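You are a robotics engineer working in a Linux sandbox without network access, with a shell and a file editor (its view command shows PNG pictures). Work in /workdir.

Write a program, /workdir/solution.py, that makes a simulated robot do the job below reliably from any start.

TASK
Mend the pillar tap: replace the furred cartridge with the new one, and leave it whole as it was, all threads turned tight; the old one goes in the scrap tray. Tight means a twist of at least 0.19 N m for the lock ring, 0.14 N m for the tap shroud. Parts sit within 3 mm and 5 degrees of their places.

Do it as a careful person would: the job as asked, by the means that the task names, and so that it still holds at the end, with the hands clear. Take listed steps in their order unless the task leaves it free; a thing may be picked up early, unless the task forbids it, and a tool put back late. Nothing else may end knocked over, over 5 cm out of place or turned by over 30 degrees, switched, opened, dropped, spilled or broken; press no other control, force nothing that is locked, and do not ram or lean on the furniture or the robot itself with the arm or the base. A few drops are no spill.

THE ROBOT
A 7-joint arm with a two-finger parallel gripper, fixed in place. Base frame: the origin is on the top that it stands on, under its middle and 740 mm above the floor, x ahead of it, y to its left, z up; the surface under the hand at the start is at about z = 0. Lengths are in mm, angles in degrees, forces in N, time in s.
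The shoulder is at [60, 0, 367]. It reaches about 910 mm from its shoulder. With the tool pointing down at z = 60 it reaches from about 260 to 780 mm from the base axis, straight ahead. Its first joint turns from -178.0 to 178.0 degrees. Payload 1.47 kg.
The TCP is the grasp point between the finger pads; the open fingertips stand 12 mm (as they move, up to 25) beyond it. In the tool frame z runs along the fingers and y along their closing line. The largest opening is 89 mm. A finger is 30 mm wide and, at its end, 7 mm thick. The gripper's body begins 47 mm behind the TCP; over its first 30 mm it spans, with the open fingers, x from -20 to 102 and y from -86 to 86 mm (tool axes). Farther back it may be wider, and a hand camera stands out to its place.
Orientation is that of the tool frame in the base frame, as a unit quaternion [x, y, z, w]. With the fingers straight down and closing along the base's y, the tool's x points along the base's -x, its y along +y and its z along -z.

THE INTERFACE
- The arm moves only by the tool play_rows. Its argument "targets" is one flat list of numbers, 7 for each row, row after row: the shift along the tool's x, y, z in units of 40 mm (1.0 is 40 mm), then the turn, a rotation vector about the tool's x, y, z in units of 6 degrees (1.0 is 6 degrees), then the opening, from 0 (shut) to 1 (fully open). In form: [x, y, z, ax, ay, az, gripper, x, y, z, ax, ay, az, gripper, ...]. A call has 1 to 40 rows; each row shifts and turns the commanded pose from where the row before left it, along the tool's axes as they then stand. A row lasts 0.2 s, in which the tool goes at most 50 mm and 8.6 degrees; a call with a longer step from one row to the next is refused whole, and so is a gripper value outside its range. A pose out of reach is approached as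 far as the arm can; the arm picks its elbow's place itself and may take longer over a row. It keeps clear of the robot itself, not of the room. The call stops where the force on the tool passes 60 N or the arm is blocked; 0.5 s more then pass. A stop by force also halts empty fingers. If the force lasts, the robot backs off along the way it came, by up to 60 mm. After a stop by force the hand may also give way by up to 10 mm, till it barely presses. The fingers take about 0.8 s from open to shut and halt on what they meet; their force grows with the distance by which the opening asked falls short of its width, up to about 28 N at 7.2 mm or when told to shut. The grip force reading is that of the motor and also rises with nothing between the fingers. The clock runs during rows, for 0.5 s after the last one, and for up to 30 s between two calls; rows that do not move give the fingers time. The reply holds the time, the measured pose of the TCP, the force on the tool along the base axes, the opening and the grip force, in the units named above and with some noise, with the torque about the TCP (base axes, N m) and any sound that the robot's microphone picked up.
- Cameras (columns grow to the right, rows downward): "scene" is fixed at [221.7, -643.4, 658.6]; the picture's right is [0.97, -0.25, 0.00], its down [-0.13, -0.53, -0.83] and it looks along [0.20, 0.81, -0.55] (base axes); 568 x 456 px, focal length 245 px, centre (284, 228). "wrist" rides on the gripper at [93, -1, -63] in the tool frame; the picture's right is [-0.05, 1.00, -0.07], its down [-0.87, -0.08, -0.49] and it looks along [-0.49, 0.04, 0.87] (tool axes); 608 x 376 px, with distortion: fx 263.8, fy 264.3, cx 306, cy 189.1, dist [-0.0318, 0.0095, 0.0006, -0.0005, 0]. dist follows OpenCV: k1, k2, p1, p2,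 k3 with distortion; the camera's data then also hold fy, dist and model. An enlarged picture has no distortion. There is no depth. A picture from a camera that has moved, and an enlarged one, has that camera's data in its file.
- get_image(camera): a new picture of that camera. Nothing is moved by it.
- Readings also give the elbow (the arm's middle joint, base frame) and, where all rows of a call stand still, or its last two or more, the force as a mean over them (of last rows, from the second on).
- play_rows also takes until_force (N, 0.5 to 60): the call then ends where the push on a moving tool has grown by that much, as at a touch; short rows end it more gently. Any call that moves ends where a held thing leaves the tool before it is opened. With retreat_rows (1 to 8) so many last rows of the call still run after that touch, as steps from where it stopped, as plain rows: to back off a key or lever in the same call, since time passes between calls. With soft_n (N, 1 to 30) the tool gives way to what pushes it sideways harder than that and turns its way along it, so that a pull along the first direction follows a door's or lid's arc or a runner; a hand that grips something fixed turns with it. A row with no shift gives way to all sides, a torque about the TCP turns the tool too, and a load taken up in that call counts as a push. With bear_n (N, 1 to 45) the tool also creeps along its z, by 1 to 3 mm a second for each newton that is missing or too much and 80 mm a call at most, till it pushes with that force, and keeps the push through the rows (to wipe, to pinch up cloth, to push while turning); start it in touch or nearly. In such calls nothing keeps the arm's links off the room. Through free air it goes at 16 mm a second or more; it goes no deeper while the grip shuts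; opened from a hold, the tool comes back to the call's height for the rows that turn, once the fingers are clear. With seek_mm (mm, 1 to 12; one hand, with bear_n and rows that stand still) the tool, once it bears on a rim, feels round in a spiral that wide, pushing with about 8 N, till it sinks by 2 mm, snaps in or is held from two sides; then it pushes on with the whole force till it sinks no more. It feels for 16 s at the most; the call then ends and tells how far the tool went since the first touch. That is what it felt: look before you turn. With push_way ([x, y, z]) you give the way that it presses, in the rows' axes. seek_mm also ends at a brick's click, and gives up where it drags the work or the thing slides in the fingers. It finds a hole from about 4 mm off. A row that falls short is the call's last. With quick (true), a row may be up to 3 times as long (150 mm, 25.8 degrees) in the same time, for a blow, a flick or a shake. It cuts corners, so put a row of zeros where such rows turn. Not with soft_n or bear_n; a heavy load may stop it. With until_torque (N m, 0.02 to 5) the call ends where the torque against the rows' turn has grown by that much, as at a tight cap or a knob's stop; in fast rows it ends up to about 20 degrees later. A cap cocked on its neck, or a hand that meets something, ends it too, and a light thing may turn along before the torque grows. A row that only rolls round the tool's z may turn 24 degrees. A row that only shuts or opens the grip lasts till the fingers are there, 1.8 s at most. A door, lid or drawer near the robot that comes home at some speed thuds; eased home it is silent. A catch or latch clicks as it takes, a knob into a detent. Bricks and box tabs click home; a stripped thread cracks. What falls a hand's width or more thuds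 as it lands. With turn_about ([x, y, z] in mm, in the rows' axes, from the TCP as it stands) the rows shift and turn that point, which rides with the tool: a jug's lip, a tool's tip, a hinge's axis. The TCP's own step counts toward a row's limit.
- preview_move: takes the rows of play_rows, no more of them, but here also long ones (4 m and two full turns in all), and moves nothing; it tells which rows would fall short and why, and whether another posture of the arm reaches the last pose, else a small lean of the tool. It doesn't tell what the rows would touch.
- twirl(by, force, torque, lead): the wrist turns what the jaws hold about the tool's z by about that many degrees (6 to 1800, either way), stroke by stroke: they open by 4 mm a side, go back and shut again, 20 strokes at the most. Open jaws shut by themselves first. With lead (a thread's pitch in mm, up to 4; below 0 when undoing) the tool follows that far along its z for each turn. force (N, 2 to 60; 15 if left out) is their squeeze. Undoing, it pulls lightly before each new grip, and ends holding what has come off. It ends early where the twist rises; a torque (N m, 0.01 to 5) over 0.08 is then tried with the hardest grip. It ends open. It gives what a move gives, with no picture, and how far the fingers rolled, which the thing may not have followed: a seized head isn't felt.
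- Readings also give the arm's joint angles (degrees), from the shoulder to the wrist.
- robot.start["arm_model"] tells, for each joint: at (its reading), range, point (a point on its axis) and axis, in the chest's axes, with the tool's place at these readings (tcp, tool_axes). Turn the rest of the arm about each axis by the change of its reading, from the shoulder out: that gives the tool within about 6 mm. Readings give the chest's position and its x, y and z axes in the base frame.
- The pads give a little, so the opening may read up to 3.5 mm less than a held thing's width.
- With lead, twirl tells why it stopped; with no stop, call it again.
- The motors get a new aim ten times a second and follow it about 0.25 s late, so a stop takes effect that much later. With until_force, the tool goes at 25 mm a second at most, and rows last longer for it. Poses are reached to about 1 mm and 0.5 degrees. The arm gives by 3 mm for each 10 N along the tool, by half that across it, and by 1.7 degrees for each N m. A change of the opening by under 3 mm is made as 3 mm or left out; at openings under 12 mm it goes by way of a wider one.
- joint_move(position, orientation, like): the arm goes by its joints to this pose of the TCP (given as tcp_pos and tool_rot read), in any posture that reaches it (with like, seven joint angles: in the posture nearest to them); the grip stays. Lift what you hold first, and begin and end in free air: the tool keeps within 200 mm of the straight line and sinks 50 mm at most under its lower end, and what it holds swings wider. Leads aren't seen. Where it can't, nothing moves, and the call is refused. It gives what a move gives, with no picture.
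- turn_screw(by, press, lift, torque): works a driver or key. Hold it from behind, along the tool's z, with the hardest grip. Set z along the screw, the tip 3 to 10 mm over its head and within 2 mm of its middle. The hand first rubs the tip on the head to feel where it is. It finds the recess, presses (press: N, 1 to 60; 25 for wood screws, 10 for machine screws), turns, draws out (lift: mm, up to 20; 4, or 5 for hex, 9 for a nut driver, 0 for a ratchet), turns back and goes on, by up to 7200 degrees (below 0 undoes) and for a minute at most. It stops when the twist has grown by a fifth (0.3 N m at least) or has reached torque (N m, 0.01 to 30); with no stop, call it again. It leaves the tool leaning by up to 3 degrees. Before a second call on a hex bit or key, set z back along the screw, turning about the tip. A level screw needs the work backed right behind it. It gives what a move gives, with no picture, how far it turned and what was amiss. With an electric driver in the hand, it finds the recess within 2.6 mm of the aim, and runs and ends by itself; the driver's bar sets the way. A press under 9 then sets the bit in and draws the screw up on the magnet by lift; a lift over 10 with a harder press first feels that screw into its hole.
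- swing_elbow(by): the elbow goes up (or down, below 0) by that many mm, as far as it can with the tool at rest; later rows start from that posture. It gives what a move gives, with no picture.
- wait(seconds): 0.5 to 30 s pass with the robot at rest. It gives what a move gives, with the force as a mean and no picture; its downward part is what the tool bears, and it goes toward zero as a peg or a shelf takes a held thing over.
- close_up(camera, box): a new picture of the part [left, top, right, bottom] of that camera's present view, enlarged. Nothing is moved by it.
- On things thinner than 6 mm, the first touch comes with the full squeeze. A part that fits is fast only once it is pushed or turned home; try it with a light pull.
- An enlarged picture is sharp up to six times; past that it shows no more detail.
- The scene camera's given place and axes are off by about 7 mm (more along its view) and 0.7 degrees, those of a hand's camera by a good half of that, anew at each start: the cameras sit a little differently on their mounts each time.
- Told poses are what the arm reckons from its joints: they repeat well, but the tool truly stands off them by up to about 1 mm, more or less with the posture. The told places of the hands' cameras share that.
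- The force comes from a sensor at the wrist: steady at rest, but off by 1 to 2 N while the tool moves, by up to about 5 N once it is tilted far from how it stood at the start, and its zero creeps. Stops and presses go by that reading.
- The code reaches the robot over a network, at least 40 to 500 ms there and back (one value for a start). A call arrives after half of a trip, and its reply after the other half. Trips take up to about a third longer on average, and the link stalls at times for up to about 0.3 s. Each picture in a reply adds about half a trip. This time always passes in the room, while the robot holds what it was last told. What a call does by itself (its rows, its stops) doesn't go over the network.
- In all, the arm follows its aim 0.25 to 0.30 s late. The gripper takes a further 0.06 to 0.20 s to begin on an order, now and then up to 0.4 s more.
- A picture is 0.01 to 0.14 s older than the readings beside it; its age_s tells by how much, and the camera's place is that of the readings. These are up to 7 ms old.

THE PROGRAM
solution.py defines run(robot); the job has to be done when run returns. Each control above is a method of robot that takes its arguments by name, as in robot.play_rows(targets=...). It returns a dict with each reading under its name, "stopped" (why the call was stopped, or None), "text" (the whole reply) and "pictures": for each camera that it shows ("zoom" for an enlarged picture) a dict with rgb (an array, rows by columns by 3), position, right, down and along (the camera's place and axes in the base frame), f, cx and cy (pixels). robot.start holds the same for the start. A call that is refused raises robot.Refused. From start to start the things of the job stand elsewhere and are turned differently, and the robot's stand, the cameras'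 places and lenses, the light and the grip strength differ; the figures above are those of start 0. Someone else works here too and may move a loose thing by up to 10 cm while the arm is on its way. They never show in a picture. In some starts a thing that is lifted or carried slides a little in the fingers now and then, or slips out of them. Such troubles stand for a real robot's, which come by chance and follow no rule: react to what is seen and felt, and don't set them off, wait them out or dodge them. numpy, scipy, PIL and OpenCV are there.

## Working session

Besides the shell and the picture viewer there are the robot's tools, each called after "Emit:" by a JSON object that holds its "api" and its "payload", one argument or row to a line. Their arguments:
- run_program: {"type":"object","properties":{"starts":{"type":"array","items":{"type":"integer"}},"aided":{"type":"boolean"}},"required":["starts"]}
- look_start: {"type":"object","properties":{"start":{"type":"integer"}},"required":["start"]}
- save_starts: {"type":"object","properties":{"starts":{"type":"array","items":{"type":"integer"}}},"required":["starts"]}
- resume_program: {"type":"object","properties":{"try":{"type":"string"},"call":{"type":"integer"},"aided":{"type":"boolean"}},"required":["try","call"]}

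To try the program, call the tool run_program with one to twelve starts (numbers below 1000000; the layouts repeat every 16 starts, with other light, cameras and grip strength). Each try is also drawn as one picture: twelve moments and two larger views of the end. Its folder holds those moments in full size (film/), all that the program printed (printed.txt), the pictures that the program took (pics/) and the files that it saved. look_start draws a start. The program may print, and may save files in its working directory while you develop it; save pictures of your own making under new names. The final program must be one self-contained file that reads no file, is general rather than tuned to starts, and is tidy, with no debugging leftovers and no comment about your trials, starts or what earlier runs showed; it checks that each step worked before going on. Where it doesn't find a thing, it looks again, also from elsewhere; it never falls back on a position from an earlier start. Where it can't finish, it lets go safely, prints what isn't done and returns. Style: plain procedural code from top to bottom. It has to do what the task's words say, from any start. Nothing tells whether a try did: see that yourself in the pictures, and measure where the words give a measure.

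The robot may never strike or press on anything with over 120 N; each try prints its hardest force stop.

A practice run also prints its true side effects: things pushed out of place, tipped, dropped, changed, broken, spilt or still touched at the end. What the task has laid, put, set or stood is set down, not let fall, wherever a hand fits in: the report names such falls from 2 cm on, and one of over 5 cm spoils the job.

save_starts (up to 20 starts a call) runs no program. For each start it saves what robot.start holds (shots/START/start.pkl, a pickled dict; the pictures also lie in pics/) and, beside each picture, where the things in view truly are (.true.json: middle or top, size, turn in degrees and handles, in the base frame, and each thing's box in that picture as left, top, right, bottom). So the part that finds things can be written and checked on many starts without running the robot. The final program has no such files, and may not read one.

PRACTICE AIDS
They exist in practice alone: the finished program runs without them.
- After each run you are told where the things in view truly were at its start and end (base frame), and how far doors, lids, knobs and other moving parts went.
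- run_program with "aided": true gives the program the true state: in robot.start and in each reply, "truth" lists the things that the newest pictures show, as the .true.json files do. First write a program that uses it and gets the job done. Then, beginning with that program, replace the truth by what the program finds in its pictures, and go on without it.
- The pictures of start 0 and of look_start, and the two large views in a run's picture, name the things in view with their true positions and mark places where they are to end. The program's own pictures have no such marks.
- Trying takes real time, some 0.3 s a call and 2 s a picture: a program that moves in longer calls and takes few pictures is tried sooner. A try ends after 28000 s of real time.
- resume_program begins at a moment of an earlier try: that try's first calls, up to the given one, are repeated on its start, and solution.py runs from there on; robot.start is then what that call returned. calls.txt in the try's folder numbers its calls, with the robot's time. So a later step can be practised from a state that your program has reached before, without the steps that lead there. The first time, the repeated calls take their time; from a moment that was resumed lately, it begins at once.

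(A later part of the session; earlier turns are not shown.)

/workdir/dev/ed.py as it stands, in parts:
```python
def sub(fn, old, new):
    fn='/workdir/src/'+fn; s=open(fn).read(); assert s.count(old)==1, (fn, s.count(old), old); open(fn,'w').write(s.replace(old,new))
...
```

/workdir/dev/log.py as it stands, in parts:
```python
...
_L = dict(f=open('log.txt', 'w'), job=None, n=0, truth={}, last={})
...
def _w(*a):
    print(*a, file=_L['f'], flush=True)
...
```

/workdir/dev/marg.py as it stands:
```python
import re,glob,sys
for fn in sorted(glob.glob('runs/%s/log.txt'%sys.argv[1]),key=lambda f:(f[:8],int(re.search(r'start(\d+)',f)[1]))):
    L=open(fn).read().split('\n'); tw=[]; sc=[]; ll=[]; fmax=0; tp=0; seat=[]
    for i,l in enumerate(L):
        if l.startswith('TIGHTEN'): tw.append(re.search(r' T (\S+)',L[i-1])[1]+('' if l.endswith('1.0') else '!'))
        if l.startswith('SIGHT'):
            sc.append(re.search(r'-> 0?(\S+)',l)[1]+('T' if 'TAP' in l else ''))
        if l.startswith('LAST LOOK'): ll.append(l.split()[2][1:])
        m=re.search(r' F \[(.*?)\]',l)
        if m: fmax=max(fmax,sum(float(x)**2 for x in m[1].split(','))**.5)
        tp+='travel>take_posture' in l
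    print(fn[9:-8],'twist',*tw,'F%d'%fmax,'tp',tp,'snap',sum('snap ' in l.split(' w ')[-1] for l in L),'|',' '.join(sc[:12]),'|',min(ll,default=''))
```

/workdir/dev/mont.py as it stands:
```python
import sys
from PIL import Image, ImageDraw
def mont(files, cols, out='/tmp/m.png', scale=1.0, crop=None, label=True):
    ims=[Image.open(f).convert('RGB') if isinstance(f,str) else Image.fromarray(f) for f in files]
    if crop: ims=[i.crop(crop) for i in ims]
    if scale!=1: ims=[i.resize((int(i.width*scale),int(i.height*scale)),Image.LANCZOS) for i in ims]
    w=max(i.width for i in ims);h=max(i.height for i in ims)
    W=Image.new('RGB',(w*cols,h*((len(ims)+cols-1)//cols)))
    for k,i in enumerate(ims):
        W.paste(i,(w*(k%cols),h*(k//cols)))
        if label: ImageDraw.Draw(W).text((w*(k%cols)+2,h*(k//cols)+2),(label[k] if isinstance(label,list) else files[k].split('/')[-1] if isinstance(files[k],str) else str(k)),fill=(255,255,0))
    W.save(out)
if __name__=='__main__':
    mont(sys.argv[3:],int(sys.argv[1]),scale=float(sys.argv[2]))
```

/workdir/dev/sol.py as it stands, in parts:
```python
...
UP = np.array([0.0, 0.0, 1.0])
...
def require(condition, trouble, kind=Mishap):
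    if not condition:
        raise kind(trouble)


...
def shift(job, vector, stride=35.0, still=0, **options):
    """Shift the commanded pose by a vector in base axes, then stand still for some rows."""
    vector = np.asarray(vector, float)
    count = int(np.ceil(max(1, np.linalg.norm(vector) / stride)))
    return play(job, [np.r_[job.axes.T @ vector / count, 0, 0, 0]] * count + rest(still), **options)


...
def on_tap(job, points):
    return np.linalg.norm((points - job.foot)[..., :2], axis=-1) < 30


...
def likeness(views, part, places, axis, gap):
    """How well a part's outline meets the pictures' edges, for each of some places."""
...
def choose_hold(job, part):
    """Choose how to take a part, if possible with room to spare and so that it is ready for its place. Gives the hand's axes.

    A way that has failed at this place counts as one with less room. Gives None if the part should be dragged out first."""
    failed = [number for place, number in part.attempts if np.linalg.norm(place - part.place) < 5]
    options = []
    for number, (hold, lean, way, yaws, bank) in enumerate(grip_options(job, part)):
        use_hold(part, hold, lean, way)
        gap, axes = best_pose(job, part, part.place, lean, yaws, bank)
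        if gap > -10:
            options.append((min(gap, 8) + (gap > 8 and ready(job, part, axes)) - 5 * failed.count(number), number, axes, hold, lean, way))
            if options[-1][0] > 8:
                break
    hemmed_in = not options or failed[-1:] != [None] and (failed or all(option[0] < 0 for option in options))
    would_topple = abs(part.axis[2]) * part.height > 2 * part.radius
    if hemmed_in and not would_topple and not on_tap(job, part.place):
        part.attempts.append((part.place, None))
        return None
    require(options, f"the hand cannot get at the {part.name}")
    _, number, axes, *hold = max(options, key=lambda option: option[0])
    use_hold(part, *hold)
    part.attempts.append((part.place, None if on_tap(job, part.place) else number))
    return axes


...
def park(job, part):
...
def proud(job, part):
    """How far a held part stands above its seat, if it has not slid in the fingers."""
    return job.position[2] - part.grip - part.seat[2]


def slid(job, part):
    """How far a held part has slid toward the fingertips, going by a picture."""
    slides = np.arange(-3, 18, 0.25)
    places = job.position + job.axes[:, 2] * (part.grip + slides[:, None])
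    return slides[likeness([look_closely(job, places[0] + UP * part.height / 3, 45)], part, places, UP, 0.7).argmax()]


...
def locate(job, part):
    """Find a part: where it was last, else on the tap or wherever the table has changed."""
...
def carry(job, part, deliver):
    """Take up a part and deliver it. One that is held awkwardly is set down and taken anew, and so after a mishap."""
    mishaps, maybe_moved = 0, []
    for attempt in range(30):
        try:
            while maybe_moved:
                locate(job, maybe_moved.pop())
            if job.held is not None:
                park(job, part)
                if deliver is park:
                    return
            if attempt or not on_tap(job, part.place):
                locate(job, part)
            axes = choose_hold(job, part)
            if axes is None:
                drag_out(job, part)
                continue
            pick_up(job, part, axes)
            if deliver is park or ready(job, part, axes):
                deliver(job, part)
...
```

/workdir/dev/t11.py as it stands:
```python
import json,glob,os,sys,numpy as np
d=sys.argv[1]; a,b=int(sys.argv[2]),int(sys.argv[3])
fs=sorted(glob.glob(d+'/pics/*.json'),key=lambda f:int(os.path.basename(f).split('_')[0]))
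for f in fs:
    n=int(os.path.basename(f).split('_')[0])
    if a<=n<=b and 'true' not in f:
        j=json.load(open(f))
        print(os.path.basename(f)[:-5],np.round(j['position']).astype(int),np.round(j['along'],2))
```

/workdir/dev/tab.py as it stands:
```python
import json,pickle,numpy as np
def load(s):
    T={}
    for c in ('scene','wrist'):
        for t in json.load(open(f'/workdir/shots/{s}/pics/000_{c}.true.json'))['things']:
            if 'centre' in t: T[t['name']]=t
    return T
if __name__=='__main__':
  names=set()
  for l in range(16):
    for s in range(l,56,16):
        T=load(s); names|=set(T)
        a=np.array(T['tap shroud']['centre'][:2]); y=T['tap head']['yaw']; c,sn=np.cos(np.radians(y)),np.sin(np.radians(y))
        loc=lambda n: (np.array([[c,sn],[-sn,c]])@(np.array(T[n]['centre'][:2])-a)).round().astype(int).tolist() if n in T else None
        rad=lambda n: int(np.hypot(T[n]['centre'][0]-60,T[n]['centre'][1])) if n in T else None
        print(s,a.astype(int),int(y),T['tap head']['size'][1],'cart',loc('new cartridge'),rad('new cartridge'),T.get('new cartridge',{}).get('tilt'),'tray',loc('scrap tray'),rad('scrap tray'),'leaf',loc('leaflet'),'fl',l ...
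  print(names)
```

View /tmp/m.png

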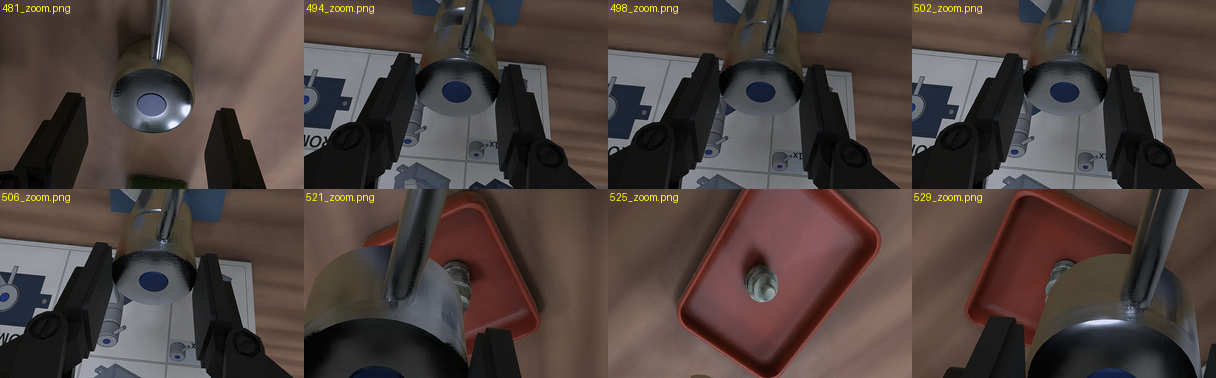

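```bash
cd /workdir && P=runs/052_start138/pics; Q=runs/052_start137; python3 dev/t11.py $Q 400 700 | tail -16; awk '$1>=395 && $1<=470' runs/052_start138/calls.txt | tr '\n' ';'; python3 dev/mont.py 2 1.0 $P/494_zoom.png $P/498_zoom.png $P/502_zoom.png $P/506_zoom.png $P/533_wrist.png $P/536_wrist.png
```

```text
496_zoom [597 331 308] [-0.45 -0.34 -0.83]
499_zoom [507 162 308] [-0.04  0.56 -0.83]
502_zoom [497  25 309] [ 0.11  0.55 -0.83]
505_zoom [629 164 307] [-0.52 -0.2  -0.83]
509_zoom [442 201 307] [ 0.46 -0.33 -0.83]
514_zoom [507  49 132] [ 0.09  0.55 -0.83]
527_zoom [526 190 229] [-0.17  0.53 -0.83]
532_zoom [507 162 308] [-0.04  0.56 -0.83]
535_zoom [596 330 307] [-0.45 -0.34 -0.83]
539_zoom [406 316 309] [ 0.53 -0.19 -0.83]
572_zoom [406 316 308] [ 0.53 -0.19 -0.83]
576_zoom [596 331 308] [-0.45 -0.34 -0.83]
579_zoom [508 161 308] [-0.04  0.56 -0.83]
582_zoom [655  98 308] [ 0.07  0.56 -0.83]
585_zoom [779 244 309] [-0.51 -0.23 -0.83]
590_zoom [591 273 308] [ 0.47 -0.31 -0.83]
395 819.9 s play_rows;396 822.1 s play_rows;397 823.1 s play_rows;398 824.1 s play_rows;399 825.1 s play_rows;400 826.1 s play_rows;401 827.1 s play_rows;402 828.1 s play_rows;403 829.1 s play_rows;404 831.0 s play_rows;405 832.8 s play_rows;406 836.2 s play_rows;407 837.4 s swing_elbow;408 838.4 s play_rows;409 838.6 s close_up;410 839.9 s swing_elbow;411 843.9 s play_rows;412 844.9 s play_rows;413 845.1 s close_up;414 849.3 s play_rows;415 850.3 s play_rows;416 850.6 s close_up;417 853.1 s play_rows;418 854.1 s play_rows;419 854.4 s close_up;420 858.5 s play_rows;421 859.5 s play_rows;422 859.8 s close_up;423 864.0 s play_rows;424 865.0 s play_rows;425 865.2 s close_up;426 870.7 s play_rows;427 878.5 s play_rows;428 879.6 s play_rows;429 879.9 s close_up;430 882.3 s play_rows;431 883.5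 s play_rows;432 884.9 s play_rows;433 886.7 s play_rows;434 888.1 s play_rows;435 890.5 s play_rows;436 893.9 s play_rows;437 895.5 s play_rows;438 896.7 s play_rows;439 898.1 s play_rows;440 902.5 s play_rows;441 902.8 s close_up;442 908.1 s play_rows;443 909.1 s play_rows;444 910.7 s play_rows;445 911.0 s close_up;446 921.0 s play_rows;447 922.0 s play_rows;448 923.6 s play_rows;449 923.9 s close_up;450 934.7 s play_rows;451 935.7 s play_rows;452 937.1 s play_rows;453 937.4 s close_up;454 955.0 s play_rows;455 956.0 s play_rows;456 957.8 s play_rows;457 959.8 s play_rows;458 963.0 s play_rows;459 970.9 s play_rows;460 972.1 s play_rows;461 975.1 s play_rows;462 976.9 s play_rows;463 979.4 s play_rows;464 984.4 s play_rows;465 985.8 s swing_elbow;466 986.8 s play_rows;467 987.0 s close_up;468 991.2 s play_rows;469 992.2 s play_rows;470 992.5 s close_up;
```

View /tmp/m.png

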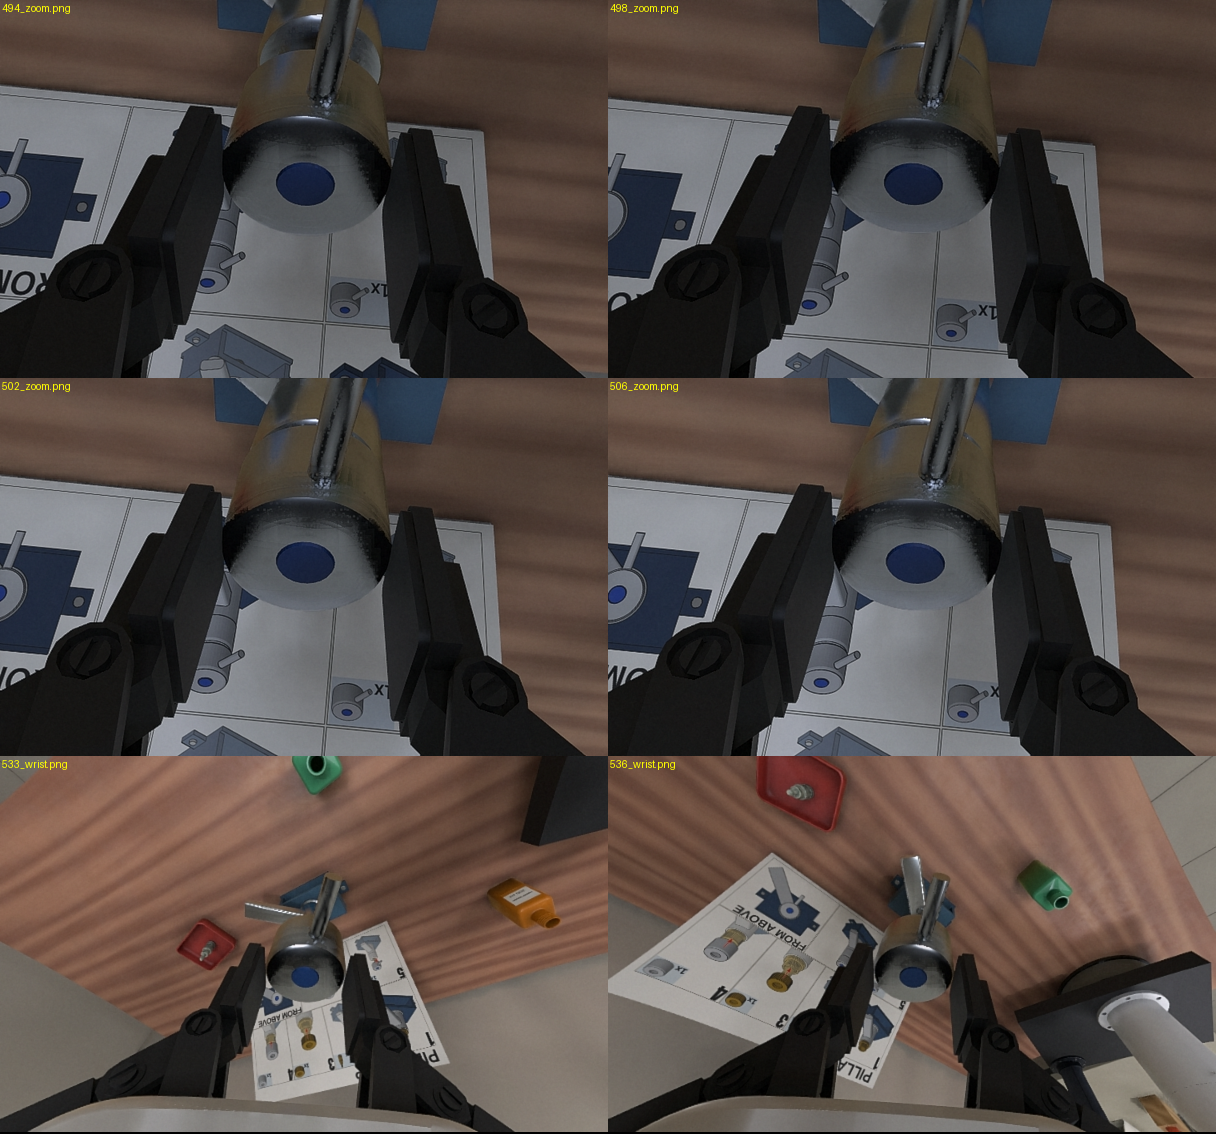

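```bash
cd /workdir; cat dev/drop.py; echo ------; cat dev/log.py; echo -----; cat dev/ed.py dev/build.sh dev/slides.py dev/ev.sh; echo ----; cat dev/util.py | head -60
```

```text
_D = dict(rng=None, left=None, done=set())
_play = play
def play(job, steps, **options):
    if _D['rng'] is None:
        _D['rng'] = np.random.default_rng(int(abs(job.camera.f) * 1000) + SEED)
    part, rng = job.held, _D['rng']
    st = []; f = sys._getframe(1)
    while f: st.append(f.f_code.co_name); f = f.f_back
    if part is None or options or not ('travel' in st or 'rise' in st):
        if part is None: _D['left'] = None
        return _play(job, steps, **options)
    key = (part.name, bool(on_tap(job, job.new.place)))
    if key not in _D['done']:
        _D['done'].add(key)
        if rng.random() < PDROP[part.name]:
            _D['left'] = rng.uniform(10, 170) if on_tap(job, part.place) else rng.uniform(40, 280)
    if _D['left'] is not None:
        for k, s in enumerate(steps):
            _D['left'] -= np.linalg.norm(s[:3])
            if _D['left'] < 0:
                _D['left'] = None
                _play(job, steps[:k + 1]); job.held = None
                job.opening = part.width + 5; p0 = job.position
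                _play(job, (steps[k + 1:] + rest(4))[:4]); job.opening = 0; _play(job, rest(6)); look(job); _play(job, rest(1))
                t = _true(part); _w('DROP', part.name, (p0 - job.foot).round(), '->', (np.array(t.get('centre', job.foot)) - job.foot).round(), t.get('tilt'))
                job.held = part
                return _play(job, rest(1))
    return _play(job, steps)
SEED = 1
PDROP = {'head': 0.7, 'shroud': 0.7, 'lock ring': 0.7, 'furred cartridge': 0.0, 'new cartridge': 0.0}
------


import pickle, sys, functools
np.set_printoptions(suppress=True)
_L = dict(f=open('log.txt', 'w'), job=None, n=0, truth={}, last={})
def slim(v):
    return dict(rgb=cv2.imencode('.png', v.rgb)[1], f=v.f, centre=v.centre, told_position=v.told_position, told_axes=v.told_axes, position=v.position, axes=v.axes)
def _w(*a):
    print(*a, file=_L['f'], flush=True)
_NAMES = {'head': 'tap head', 'shroud': 'tap shroud'}
_take_in = take_in
def take_in(job, reply):
    _take_in(job, reply); _L['job'] = job
    st = []; f = sys._getframe(1)
    while f and f.f_code.co_name != 'run':
        if f.f_code.co_name not in ('play', 'wrapped'): st.append(f.f_code.co_name)
        f = f.f_back
    ch = []
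    T = reply.get('truth', [])
    for t in (T['things'] if isinstance(T, dict) else T):
        if 'centre' in t:
            key = (t['centre'], t['yaw'], t['tilt'])
            _L['truth'][t['name']] = t
            if _L['last'].get(t['name']) != key:
                d = (np.array(t['centre']) - job.position) @ job.axes
                ch.append('%s %s y%d t%d%s' % (t['name'], [int(v) for v in t['centre']], t['yaw'], t['tilt'], ' in(%.0f,%.0f,%.0f)' % tuple(d) if np.linalg.norm(d) < 60 else ''))
            _L['last'][t['name']] = key
    _w('#%d %.0f' % (_L['n'], reply['t']), '>'.join(st[::-1]), 'p', job.position.tolist(), 'y%.1f' % wrap(yaw_of(job.axes)), 'F', job.force.round(1).tolist(), 'T', job.twist, 'J', [int(v) for v in np.array(reply['joint angles'])[[0, 1, 2, 4, 5, 6]]], 'w', job.width, reply.get('heard', ''), (reply.get('stopped') or '')[:70], '|', '; '.join(ch))
class _Robot:
    def __init__(self, r): self.r = r; self.start = r.start; self.Refused = r.Refused
    def __getattr__(self, name):
        def call(**kw):
            _L['n'] += 1
            return getattr(self.r, name)(**kw)
        return call
_L['views'] = []
_look_closely = look_closely
def look_closely(*a):
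    v = _look_closely(*a); _L['views'] = _L['views'][-2:] + [v]; return v
def _true(part):
    return _L['truth'].get(_NAMES.get(part.name, part.name), {})
def _state(job):
    return dict(scale=job.scale, foot=job.foot, lever=job.lever, spout=job.spout, tray=job.tray, top=job.top, shoulder=job.shoulder, camera=job.camera, cruise=job.cruise)
_sight_part = sight_part
def sight_part(job, part, near):
    out = _sight_part(job, part, near); t = _true(part)
    _w('SIGHT', part.name, np.round(near), '-> %.2f' % out[0], 'TAP %s' % np.round(out[1] - part.seat, 2) if on_tap(job, near) else np.round(out[1], 1), np.round(out[2], 2), 'lever %.1f' % wrap(out[3] - job.lever) if part is job.head else '', 'true', t.get('centre'), t.get('yaw'), t.get('tilt'))
    pickle.dump(dict(views=[slim(v) for v in _L['views']], name=part.name, out=out, near=near, job=_state(job), truth=dict(_L['truth'])), open('sight%04d.pkl' % _L['n'], 'wb'))
    return out
_survey_again = survey_again
def survey_again(job):
    views = _survey_again(job)
    pickle.dump(dict(views=[slim(v) for v in views], first=[slim(v) for v in job.survey], job=_state(job), truth=dict(_L['truth'])), open('survey%04d.pkl' % _L['n'], 'wb'))
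    return views
def _trace(name):
    f = globals()[name]
    def wrapped(job, *a):
        out = f(job, *a); _w(name.upper(), getattr(a[0], 'name', '') if a else '', np.round(np.array(out, float), 1).tolist() if name != 'choose_hold' else 'DRAG' if out is None else (a[0].lean, round(a[0].pinch), round(wrist_turn(job, a[0].place, yaw_of(out))))); return out
    globals()[name] = wrapped
for _n in ('slid', 'still_there', 'tray_shows', 'changed_places', 'choose_hold', 'lower_on', 'tighten'): _trace(_n)
_best_fit = best_fit
def best_fit(views, *a):
    out = _best_fit(views, *a)
    if len(views) == 1: _w('LAST LOOK %.2f' % out[0], np.round(out[1] - a[0].place, 1))
    return out
_run = run
def run(robot):
    try:
        _run(_Robot(robot))
    except Exception as e:
        import traceback
        print('FAILED', repr(e), [f.name for f in traceback.extract_tb(e.__traceback__)][2:], traceback.extract_tb(e.__traceback__)[-1].lineno)
-----
def sub(fn, old, new):
    fn='/workdir/src/'+fn; s=open(fn).read(); assert s.count(old)==1, (fn, s.count(old), old); open(fn,'w').write(s.replace(old,new))
def func(fn, name, new):
    import re
    fn='/workdir/src/'+fn; s=open(fn).read(); m=re.search(r'^def %s\(.*?(?=\n\n\n|\Z)'%name, s, re.S|re.M); assert m,name
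    s=s[:m.start()]+new.strip('\n')+s[m.end():]
    open(fn,'w').write(s if s.endswith('\n') else s+'\n')
#!/bin/bash
# build.sh [extra dev files appended]
cd /workdir; cat src/*.py > dev/sol.py; cat src/*.py "$@" > solution.py
import re,glob,sys
for pat in sys.argv[1:]:
  for fn in sorted(glob.glob('/workdir/runs/%s/log.txt'%pat)):
    out=[];cur=None
    def close(tag=''):
        global cur
        if cur and (cur['n']>1 or tag):
            a,b=cur['a'],cur['b']; dz=b[2]-a[2]; tw=(b[3]-a[3]+180)%360-180
            out.append(cur['name']+(tag or (('(%d,%d,%d)'%(b[0]-a[0],dz,tw if a[4]<5 and b[4]<5 else 0)) if abs(dz)>1 or (abs(tw)>2.5 and a[4]<5 and b[4]<5) else '')))
        cur=None
    for l in open(fn):
        if l.startswith('DROP'): cur=None; out.append('inj')
        m=re.match(r'#(\d+) (\d+) (\S+) p \[(.*?)\] y(\S+)',l)
        if not m: continue
        ks={k[0].strip():k for k in re.findall(r'([a-z ]+) \[[^]]*\] y(\S+) t(\d+) in\((\S+),(\S+),(\S+)\)',l.split('|')[-1])}
        val=lambda k:(int(k[3]),int(k[4]),int(k[5]),int(k[1])-float(m[5]),int(k[2]))
        if 'left the tool' in l: close('!OUT'); continue
        if 'let_go' in m[3] or 'touch_down' in m[3] or 'recover' in m[3]: close(); continue
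        if 'grasp' in m[3] and 'set_jaws' in m[3] and ks:
            w=float(re.search(r' w (\S+)',l)[1])
            for nm,lo,hi,s in (('tap head',42,55,'H'),('tap shroud',42,55,'S'),('lock ring',32,42,'R'),('furred cartridge',5,25,'O'),('new cartridge',5,25,'N')):
                if nm in ks and lo<w<hi: cur=dict(key=nm,name=s,a=val(ks[nm]),b=val(ks[nm]),n=0); break
        elif cur and cur['key'] in ks:
            cur['b']=val(ks[cur['key']]); cur['n']+='travel' in m[3]
    print(fn[14:-8],' '.join(out))
#!/bin/bash
# ev.sh rundir [pattern]: event lines with the call number
awk '/^#/{n=$1} !/^#/{print n, $0}' /workdir/runs/$1/log.txt | grep -E "${2:-.}" | sed -E 's/ +/ /g; s/\[0\. 0\. 1\.\]/UP/; s/\. / /g; s/\.\]/]/g; s/\.0([],])/\1/g; s/\[ /[/g' | cut -c1-170
----
import pickle,numpy as np,cv2,sys,glob,json,re
sys.path.insert(0,'/workdir/dev')
from sol import *
from mont import mont
def fat(d):
    rgb=cv2.imdecode(d['rgb'],1)
    v=as_view(dict(rgb=rgb,f=d['f'],cx=d['centre'][0]+.5,cy=d['centre'][1]+.5,position=d['told_position'],right=d['told_axes'][:,0],down=d['told_axes'][:,1],along=d['told_axes'][:,2]),np.zeros(6))
    v.position=d['position'];v.axes=d['axes'];return v
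def frompic(fn,err=np.zeros(6)):
    d=json.load(open(fn.replace('.png','.json'))); d['rgb']=cv2.imread(fn)[...,::-1]
    return as_view(d,err)
def draw(im,v,P,col=(0,255,0),k=1,line=True):
    uv=((project(v,P)+.5)*k-.5).reshape(-1,2)
    if line: cv2.polylines(im,[(uv*16).round().astype(np.int32)],False,col,1,cv2.LINE_AA,4)
    else:
        for p in uv: cv2.circle(im,tuple((p*16).round().astype(int).tolist()),12,col,-1,cv2.LINE_AA,4)
def studies():
    out={}
    for fn in sorted(glob.glob('/workdir/runs/02[1-3]_start*/study.pkl')):
        out[int(re.search(r'start(\d+)',fn)[1])]=fn
    return dict(sorted(out.items()))
def study(s):
    d=pickle.load(open(studies()[s],'rb'))
    return d['dot'],[fat(v) for v in d['close']],[fat(v) for v in d['wide']]
from tab import load
def mkjob(st):
    dot,close,wide=study(st); T=load(st); h=T['tap head']
    s=(h['foot_top_z'][1]-T['new cartridge']['foot_top_z'][0])/179.6
    job=new_job(SimpleNamespace(start=pickle.load(open(f'shots/{st}/start.pkl','rb'))))
    job.top,job.scale,job.foot=dot,s,dot-UP*179.6*s
    job.lever=h['yaw']-90; job.spout=job.lever+50
    job.cruise = job.foot[2] + 235
    job.tap, job.parts, job.head = tap_points(job), [], None
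    map_table(job,wide)
    p=new_part(job,'c','cartridge'); p.place=at_height(T['new cartridge']['centre'],job.foot[2])
    return job,p
np.set_printoptions(suppress=True,precision=2,linewidth=170)
NAMES={'head':'tap head','shroud':'tap shroud'}
def rejob(fn):
    d=pickle.load(open(fn,'rb')); job=SimpleNamespace(**d['job']); job.held=None
    job.tap=tap_points(job); job.views=[fat(v) for v in d['views']]; job.truth=d['truth']; job.d=d
    if 'first' in d:
        job.survey=[fat(v) for v in d['first']]; map_table(job,job.survey); job.first_clutter=job.clutter; b=job.brass; map_table(job,job.views); job.brass=b
    else: job.brass=[job.foot]; job.clutter=np.zeros((0,3))
    list_parts(job); return job
def heightmap(job,P,k=1):
    im=np.zeros((960,960,3),np.uint8)
    for p in P[np.argsort(P[:,2])]:
        c=cv2.applyColorMap(np.uint8([[np.clip(p[2],0,255)]]),cv2.COLORMAP_JET)[0,0][::-1].tolist()
        u=(p-job.foot)[:2]+480; cv2.rectangle(im,(int(u[0])-4,960-int(u[1])-4),(int(u[0])+4,960-int(u[1])+4),c,-1)
    for n,t in job.truth.items():
        u=(np.array(t['centre'])-job.foot)[:2]+480; cv2.circle(im,(int(u[0]),960-int(u[1])),int(min(t['size'][:2])/2),(255,255,255),1); cv2.putText(im,n[-9:],(int(u[0]),960-int(u[1])),0,.5,(255,255,255))
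    return im
```

```bash
cd /workdir && python3 dev/slides.py '04[134]_*' '036_*' | cut -c1-150; echo; grep -h '^SLID' runs/04[134]_*/log.txt runs/036_*/log.txt | awk '{v=$NF; $NF=""; k=$0" "int(v/2+10.5)*2-20; c[k]++} END{for(k in c) print k, c[k]}' | sort -k2,2 -k3n | tr '\n' ';'
cat > dev/t12.py <<'EOF'
from util import *
import os
d='runs/052_start138/pics/'
print(sorted(os.listdir(d))[:6])
j=json.load(open(d+'498_zoom.json')); print(j.keys())
EOF
python3 dev/t12.py
```

```text
041_start70 R S
041_start71 S N N N N!OUT R H(0,0,-5)
041_start72 N H
041_start73 N R
041_start74 H
041_start75 
041_start76 
041_start77 N R S H
041_start78 
041_start79 N S H
041_start80 R H
041_start81 H
043_start82 O(0,3,1) S(0,5,0) H!OUT H(0,0,-2) H
043_start83 N R S
043_start84 R S
043_start85 N N R(1,0,-3) S(0,6,-1) H
043_start86 
043_start87 N S(-1,0,4) H!OUT H
043_start88 H
043_start89 S(0,0,4) H!OUT H
043_start90 N R S
043_start91 N!OUT N R S H
043_start92 N R
043_start93 
044_start100 N S H
044_start101 N!OUT N!OUT
044_start102 R H
044_start103 
044_start104 N R S H
044_start105 
044_start94 N S H
044_start95 N R S
044_start96 S N(-1,2,2) R S(1,1,5) H
044_start97 S R S
044_start98 N!OUT N(0,2,-1) H
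044_start99 
036_start58 R S H
036_start59 R S H
036_start60 O O O O O O
036_start63 N H
036_start67 N R
036_start68 N N!OUT N R S

SLID head  0 35;SLID head  2 9;SLID lock ring  -2 6;SLID lock ring  0 25;SLID lock ring  2 12;SLID lock ring  4 2;SLID new cartridge  -2 6;SLID new cartridge  0 29;SLID new cartridge  2 3;SLID shroud  -2 3;SLID shroud  0 24;SLID shroud  2 8;SLID shroud  4 2;SLID shroud  6 2;SLID shroud  8 1;['000_scene.json', '000_scene.png', '000_wrist.json', '000_wrist.png', '005_zoom.json', '005_zoom.png']
dict_keys(['position', 'right', 'down', 'along', 'f', 'cx', 'cy', 'age_s'])
```

Emit:
{"api": "save_starts", "payload": {
  "starts": [129,130,131,132,133,134,135,136,137,138,139,140]
}}

```text
shots/129: start.pkl, pics/000_scene.true.json, pics/000_wrist.true.json
shots/130: start.pkl, pics/000_scene.true.json, pics/000_wrist.true.json
shots/131: start.pkl, pics/000_scene.true.json, pics/000_wrist.true.json
shots/132: start.pkl, pics/000_scene.true.json, pics/000_wrist.true.json
shots/133: start.pkl, pics/000_scene.true.json, pics/000_wrist.true.json
shots/134: start.pkl, pics/000_scene.true.json, pics/000_wrist.true.json
shots/135: start.pkl, pics/000_scene.true.json, pics/000_wrist.true.json
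shots/136: start.pkl, pics/000_scene.true.json, pics/000_wrist.true.json
shots/137: start.pkl, pics/000_scene.true.json, pics/000_wrist.true.json
shots/138: start.pkl, pics/000_scene.true.json, pics/000_wrist.true.json
shots/139: start.pkl, pics/000_scene.true.json, pics/000_wrist.true.json
shots/140: start.pkl, pics/000_scene.true.json, pics/000_wrist.true.json
```

```bash
cd /workdir && cat > dev/t13.py <<'EOF'
from ed import *
import glob,os
def where(s):
    r=[os.path.basename(f) for f in glob.glob('/workdir/src/*.py') if s in open(f).read()]; assert len(r)==1,(s,r); return r[0]
def rep(a,b): sub(where(a),a,b)
rep("slides = np.arange(-3, 18, 0.25)","slides = np.arange(-3, part.height - part.pinch + 6, 0.25)")
rep("""            while maybe_moved:
                locate(job, maybe_moved.pop())
            if job.held is not None:
                park(job, part)
                if deliver is park:
                    return
""","""            was_held = job.held is not None
            if was_held:
                park(job, part)
            while maybe_moved:
                locate(job, maybe_moved.pop())
            if was_held and deliver is park:
                return
""")
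rep("""    hemmed_in = not options or failed""","""    require(options or len(failed) < 2, f"the {part.name} lies where the hand cannot get at it", RuntimeError)
    hemmed_in = not options or failed""")
EOF
python3 dev/t13.py
cat > dev/low.py <<'EOF'


_W = dict(done=set(), rng=None)
_grasp = grasp
def grasp(job, part):
    """dev: take a part high up once, as if it had slid toward the fingertips"""
    if _W['rng'] is None:
        _W['rng'] = np.random.default_rng(int(abs(job.camera.f) * 1000))
    if not on_tap(job, part.place) and part.axis[2] > 0.5 and part.name in ('head', 'shroud', 'lock ring') and part.name not in _W['done']:
        _W['done'].add(part.name)
        most = part.height - part.pinch - 1
        by = _W['rng'].uniform(0.65 * most, most)
        _w('STAGED', part.name, round(by, 1))
        shift(job, UP * by)
    _grasp(job, part)
_slid2 = slid
def slid(job, part):
    out = _slid2(job, part)
    s = np.arange(-3, 40, 0.25)
    sc = likeness([_L['views'][-1]], part, job.position + job.axes[:, 2] * (part.grip + s[:, None]), UP, 0.7)
    pk = [k for k in np.argsort(-sc) if sc[k] == sc[max(0, k - 10):k + 11].max()][:3]
    _w('PEAKS', part.name, [(float(s[k]), round(float(sc[k]), 2)) for k in pk], 'proud %.1f' % proud(job, part))
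    return out
_set_down = set_down
def set_down(job, part, spot, axes):
    """dev: once, the table seems to come 15 mm early under the lock ring"""
    if part.name == 'lock ring' and 'early' not in _W['done']:
        _W['done'].add('early')
        return _set_down(job, part, spot - UP * 15, axes)
    return _set_down(job, part, spot, axes)
EOF
dev/build.sh dev/log.py dev/low.py && python3 -c "import ast;ast.parse(open('/workdir/solution.py').read())" && diff dev/final052.py dev/sol.py
```

```text
1007a1008
>     require(options or len(failed) < 2, f"the {part.name} lies where the hand cannot get at it", RuntimeError)
1148c1149
<     slides = np.arange(-3, 18, 0.25)
---
>     slides = np.arange(-3, part.height - part.pinch + 6, 0.25)
1363a1365,1367
>             was_held = job.held is not None
>             if was_held:
>                 park(job, part)
1366,1369c1370,1371
<             if job.held is not None:
<                 park(job, part)
<                 if deliver is park:
<                     return
---
>             if was_held and deliver is park:
>                 return
```

Emit:
{"api": "run_program", "payload": {
  "starts": [138,66,69,71,76,79],
  "aided": true
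}}

```text
start 138: the program ran to its end; ended at 2010 s after 1050 calls; force stops 0; side effects: none; picture: runs/054_start138/film.png
truly, at the start (base frame, mm): new cartridge middle [405.0, 153.0, 22.0], turned 162.0 degrees; tap shroud middle [470.0, 264.0, 111.0], turned 101.0 degrees; tap head middle [474.0, 248.0, 143.0], turned 13.0 degrees; scrap tray top [742.0, 305.0, -4.0], turned 30.0 degrees; shampoo flask middle [400.0, 51.0, 52.0], turned 18.0 degrees; leaflet middle [496.0, 482.0, 116.0], turned 14.0 degrees
truly, at the end (base frame, mm): tap shroud middle [470.0, 264.0, 111.0], turned 41.0 degrees; tap head middle [474.0, 248.0, 143.0], turned 14.0 degrees; furred cartridge middle [734.0, 303.0, 26.0], turned -91.0 degrees; scrap tray top [742.0, 305.0, -4.0], turned 30.0 degrees; scrap tray middle [742.0, 305.0, 4.0], turned 30.0 degrees; leaflet middle [496.0, 482.0, 116.0], turned 14.0 degrees; shampoo flask middle [400.0, 51.0, 52.0], turned 18.0 degrees
Trying again, as the head slipped
Trying again, as the head slipped
Trying again, as something is under the head
Trying again, as something is under the lock ring
Trying again, as the new cartridge slipped
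The tap is mended.

start 66: the program ran to its end; ended at 1220 s after 598 calls; force stops 0; side effects: none; picture: runs/054_start66/film.png
truly, at the start (base frame, mm): new cartridge middle [431.0, -306.0, 23.0], turned -110.0 degrees; tap shroud middle [297.0, -276.0, 119.0], turned -43.0 degrees; tap head middle [285.0, -289.0, 155.0], turned -43.0 degrees; scrap tray top [355.0, -423.0, -6.0], turned 124.0 degrees; leaflet middle [483.0, -51.0, 117.0], turned -48.0 degrees
truly, at the end (base frame, mm): tap shroud middle [297.0, -276.0, 119.0], turned 69.0 degrees; tap head middle [285.0, -289.0, 155.0], turned -43.0 degrees; furred cartridge middle [356.0, -425.0, 27.0], turned -119.0 degrees; scrap tray top [355.0, -423.0, -6.0], turned 124.0 degrees; scrap tray middle [355.0, -423.0, 2.0], turned 124.0 degrees
Trying again, as something is under the lock ring
The tap is mended.

start 69: the program ran to its end; ended at 1109 s after 643 calls; force stops 0; side effects: none; picture: runs/054_start69/film.png
truly, at the start (base frame, mm): new cartridge middle [333.0, 347.0, 24.0], turned 176.0 degrees; tap shroud middle [340.0, 269.0, 124.0], turned -150.0 degrees; tap head middle [350.0, 254.0, 159.0], turned 33.0 degrees; scrap tray top [529.0, 336.0, -5.0], turned -75.0 degrees; shampoo flask middle [298.0, 54.0, 51.0], turned 10.0 degrees; scrap tray middle [529.0, 336.0, 4.0], turned -75.0 degrees
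truly, at the end (base frame, mm): tap shroud middle [340.0, 269.0, 123.0], turned 90.0 degrees; tap head middle [350.0, 254.0, 159.0], turned 32.0 degrees; furred cartridge middle [528.0, 338.0, 29.0], turned -65.0 degrees; scrap tray top [529.0, 336.0, -5.0], turned -75.0 degrees; scrap tray middle [529.0, 336.0, 4.0], turned -75.0 degrees; leaflet middle [217.0, 502.0, 121.0], turned 43.0 degrees
Trying again, as something is under the lock ring
Trying again, as the lever does not point as it did
The tap is mended.

start 71: the program ran to its end; ended at 1112 s after 606 calls; force stops 0; side effects: none; picture: runs/054_start71/film.png
truly, at the start (base frame, mm): new cartridge middle [391.0, 44.0, 29.0], turned 56.0 degrees; tap shroud middle [438.0, -16.0, 122.0], turned 36.0 degrees; tap head middle [436.0, -33.0, 156.0], turned -5.0 degrees; scrap tray top [574.0, 40.0, 2.0], turned -114.0 degrees; leaflet middle [544.0, 263.0, 134.0], turned -6.0 degrees; hand wash flask middle [228.0, 179.0, 58.0], turned 64.0 degrees; scrap tray middle [574.0, 40.0, 11.0], turned -114.0 degrees
truly, at the end (base frame, mm): tap shroud middle [438.0, -16.0, 122.0], turned 102.0 degrees; tap head middle [437.0, -33.0, 156.0], turned -4.0 degrees; furred cartridge middle [574.0, 40.0, 34.0], turned 61.0 degrees; scrap tray top [575.0, 40.0, 2.0], turned -114.0 degrees; leaflet middle [544.0, 263.0, 134.0], turned -6.0 degrees; scrap tray middle [575.0, 40.0, 11.0], turned -114.0 degrees; hand wash flask middle [228.0, 179.0, 58.0], turned 64.0 degrees
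Trying again, as something is under the lock ring
The tap is mended.

start 76: the program ran to its end; ended at 1305 s after 731 calls; force stops 0; side effects: none; picture: runs/054_start76/film.png
truly, at the start (base frame, mm): new cartridge middle [784.0, 215.0, 31.0], turned -107.0 degrees; tap shroud middle [499.0, 175.0, 124.0], turned -157.0 degrees; tap head middle [502.0, 158.0, 157.0], turned 12.0 degrees; scrap tray top [676.0, 237.0, 4.0], turned 121.0 degrees; shampoo flask middle [397.0, -16.0, 60.0], turned 2.0 degrees
truly, at the end (base frame, mm): tap shroud middle [499.0, 175.0, 124.0], turned 118.0 degrees; tap head middle [502.0, 158.0, 157.0], turned 11.0 degrees; furred cartridge middle [675.0, 239.0, 35.0], turned -60.0 degrees; scrap tray top [676.0, 237.0, 4.0], turned 121.0 degrees; scrap tray middle [676.0, 237.0, 12.0], turned 121.0 degrees; leaflet middle [419.0, 461.0, 131.0], turned 8.0 degrees
Trying again, as the head slipped
Trying again, as something is under the head
Trying again, as the head slipped
Trying again, as something is under the lock ring
The tap is mended.

start 79: the program ran to its end; ended at 1183 s after 685 calls; force stops 0; side effects: none; picture: runs/054_start79/film.png
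truly, at the start (base frame, mm): new cartridge middle [459.0, 294.0, 28.0], turned -40.0 degrees; tap shroud middle [436.0, 373.0, 127.0], turned -73.0 degrees; tap head middle [426.0, 388.0, 163.0], turned -148.0 degrees; scrap tray top [280.0, 351.0, -1.0], turned 83.0 degrees; leaflet middle [466.0, 89.0, 118.0], turned -161.0 degrees
truly, at the end (base frame, mm): tap shroud middle [436.0, 373.0, 127.0], turned -132.0 degrees; tap head middle [426.0, 388.0, 163.0], turned -148.0 degrees; furred cartridge middle [280.0, 354.0, 32.0], turned -75.0 degrees; scrap tray top [280.0, 351.0, -1.0], turned 83.0 degrees; scrap tray middle [280.0, 351.0, 7.0], turned 83.0 degrees; leaflet middle [466.0, 89.0, 118.0], turned -161.0 degrees; shampoo flask middle [422.0, 629.0, 55.0], turned -121.0 degrees
Trying again, as something is under the lock ring
The tap is mended.
```

```bash
cd /workdir && dev/build.sh; for s in 138 66 69 71 76 79; do echo == $s; dev/ev.sh 054_start$s 'STAGED|PEAKS|LOWER_ON' | cut -c1-120; done; python3 dev/marg.py '054_*' 2>&1 | cut -c1-200
```

```text
== 138
#660 PEAKS new cartridge [(0.75, 0.64), (14, 0.5), (23.75, 0.48)] proud -0.9
#660 LOWER_ON new cartridge -1.7
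#713 STAGED lock ring 6.1
#725 PEAKS lock ring [(6.5, 0.73), (20.75, 0.6), (27.5, 0.58)] proud 9.3
#725 LOWER_ON lock ring 2.8
#795 STAGED shroud 16.0
#805 PEAKS shroud [(14.75, 0.72), (6.25, 0.43), (32.25, 0.4)] proud 17.5
#805 LOWER_ON shroud 2.7
#976 STAGED head 17.4
#987 PEAKS head [(16.25, 0.57), (34, 0.33), (26.75, 0.31)] proud 18.2
#987 LOWER_ON head 1.9
== 66
#287 PEAKS new cartridge [(-0.25, 0.69), (4.75, 0.63), (22, 0.51)] proud 27.0
#287 LOWER_ON new cartridge 27.3
#342 STAGED lock ring 6.0
#353 PEAKS lock ring [(6, 0.73), (36, 0.56), (21.25, 0.52)] proud 17.8
#357 PEAKS lock ring [(6.5, 0.7), (30.25, 0.55), (23, 0.53)] proud 10.4
#357 LOWER_ON lock ring 3.9
#451 STAGED shroud 15.6
#461 PEAKS shroud [(15.5, 0.71), (20.5, 0.53), (30.75, 0.44)] proud 19.7
#461 LOWER_ON shroud 4.2
#537 STAGED head 15.0
#547 PEAKS head [(15.5, 0.62), (25.75, 0.35), (34.25, 0.34)] proud 16.4
#547 LOWER_ON head 0.9
== 69
#319 PEAKS new cartridge [(1, 0.67), (5.5, 0.63), (25.25, 0.5)] proud 0.5
#319 LOWER_ON new cartridge -0.5
#366 STAGED lock ring 6.1
#376 PEAKS lock ring [(6.5, 0.71), (31.5, 0.59), (24.25, 0.55)] proud 11.1
#376 LOWER_ON lock ring 4.6
#456 STAGED shroud 16.3
#466 PEAKS shroud [(17.75, 0.72), (6.75, 0.42), (34.25, 0.42)] proud 19.5
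#466 LOWER_ON shroud 1.8
#537 STAGED head 16.7
#547 PEAKS head [(16, 0.59), (26, 0.34), (34.5, 0.32)] proud 17.5
#547 LOWER_ON head 1.5
#591 PEAKS head [(0.75, 0.6), (27.25, 0.4), (38.75, 0.4)] proud 1.4
#591 LOWER_ON head 0.6
== 71
#320 PEAKS new cartridge [(-0.75, 0.76), (10.25, 0.63), (19.25, 0.63)] proud 18.8
#320 LOWER_ON new cartridge 19.5
#374 STAGED lock ring 4.8
#385 PEAKS lock ring [(5.25, 0.72), (27.5, 0.6), (34.5, 0.59)] proud 9.8
#385 LOWER_ON lock ring 4.5
#474 STAGED shroud 15.1
#484 PEAKS shroud [(14, 0.72), (26.25, 0.43), (4.5, 0.42)] proud 17.8
#484 LOWER_ON shroud 3.8
#552 STAGED head 19.1
#562 PEAKS head [(18.25, 0.61), (39, 0.36), (33, 0.33)] proud 20.0
#562 LOWER_ON head 1.5
== 76
#111 STAGED head 16.8
#438 PEAKS new cartridge [(0, 0.73), (11, 0.64), (25.75, 0.56)] proud 26.4
#438 LOWER_ON new cartridge 26.4
#502 STAGED lock ring 6.2
#513 PEAKS lock ring [(6.25, 0.75), (27.25, 0.59), (20.75, 0.59)] proud 10.3
#513 LOWER_ON lock ring 4.0
#597 STAGED shroud 15.1
#608 PEAKS shroud [(16, 0.72), (31.25, 0.45), (7, 0.44)] proud 18.4
#608 LOWER_ON shroud 2.4
#683 PEAKS head [(0.75, 0.57), (34, 0.43), (24.5, 0.42)] proud 0.4
#683 LOWER_ON head -0.3
== 79
#406 PEAKS new cartridge [(0.25, 0.63), (7.5, 0.56), (12.5, 0.5)] proud -0.6
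#406 LOWER_ON new cartridge -0.9
#458 STAGED lock ring 6.2
#469 PEAKS lock ring [(5.25, 0.72), (22.25, 0.55), (26.75, 0.55)] proud 10.6
#469 LOWER_ON lock ring 5.1
#548 STAGED shroud 15.8
#558 PEAKS shroud [(16, 0.71), (6.5, 0.4), (-2.75, 0.36)] proud 18.9
#558 LOWER_ON shroud 2.9
#621 STAGED head 21.9
#631 PEAKS head [(22.5, 0.63), (34.25, 0.33), (29.25, 0.31)] proud 23.5
#631 LOWER_ON head 1.0
start66 twist 0.75 0.52 F41 tp 0 snap 1 | .60 .64 .62 .60 .56T .73 .64T .63 .58T .62 .60T .58T | .68
start69 twist 0.58 0.66 F41 tp 0 snap 1 | .65 .63 .60 .64 .64 .58T .73 .66T .63 .60T .60 .59T | .65
start71 twist 0.69 0.81 F43 tp 0 snap 1 | .65 .61 .57 .66 .64 .61T .73 .68T .60 .61T .55 .59T | .67
start76 twist 0.56 0.57 F42 tp 0 snap 1 | .10 .63 .71 .17 .63 .71 .66 .63 .71 .70 .64T .81 | .69
start79 twist 0.49 0.4 F42 tp 0 snap 1 | .50 .21 .53 .64 .63 .50 .35 .19 .39T .53 .53 .49T | .58
start138 twist 0.51 0.42 F40 tp 0 snap 1 | .31T .25 .47 .30 .17T .25 .34 .16 .00 .63 .63 .61 | .59
```

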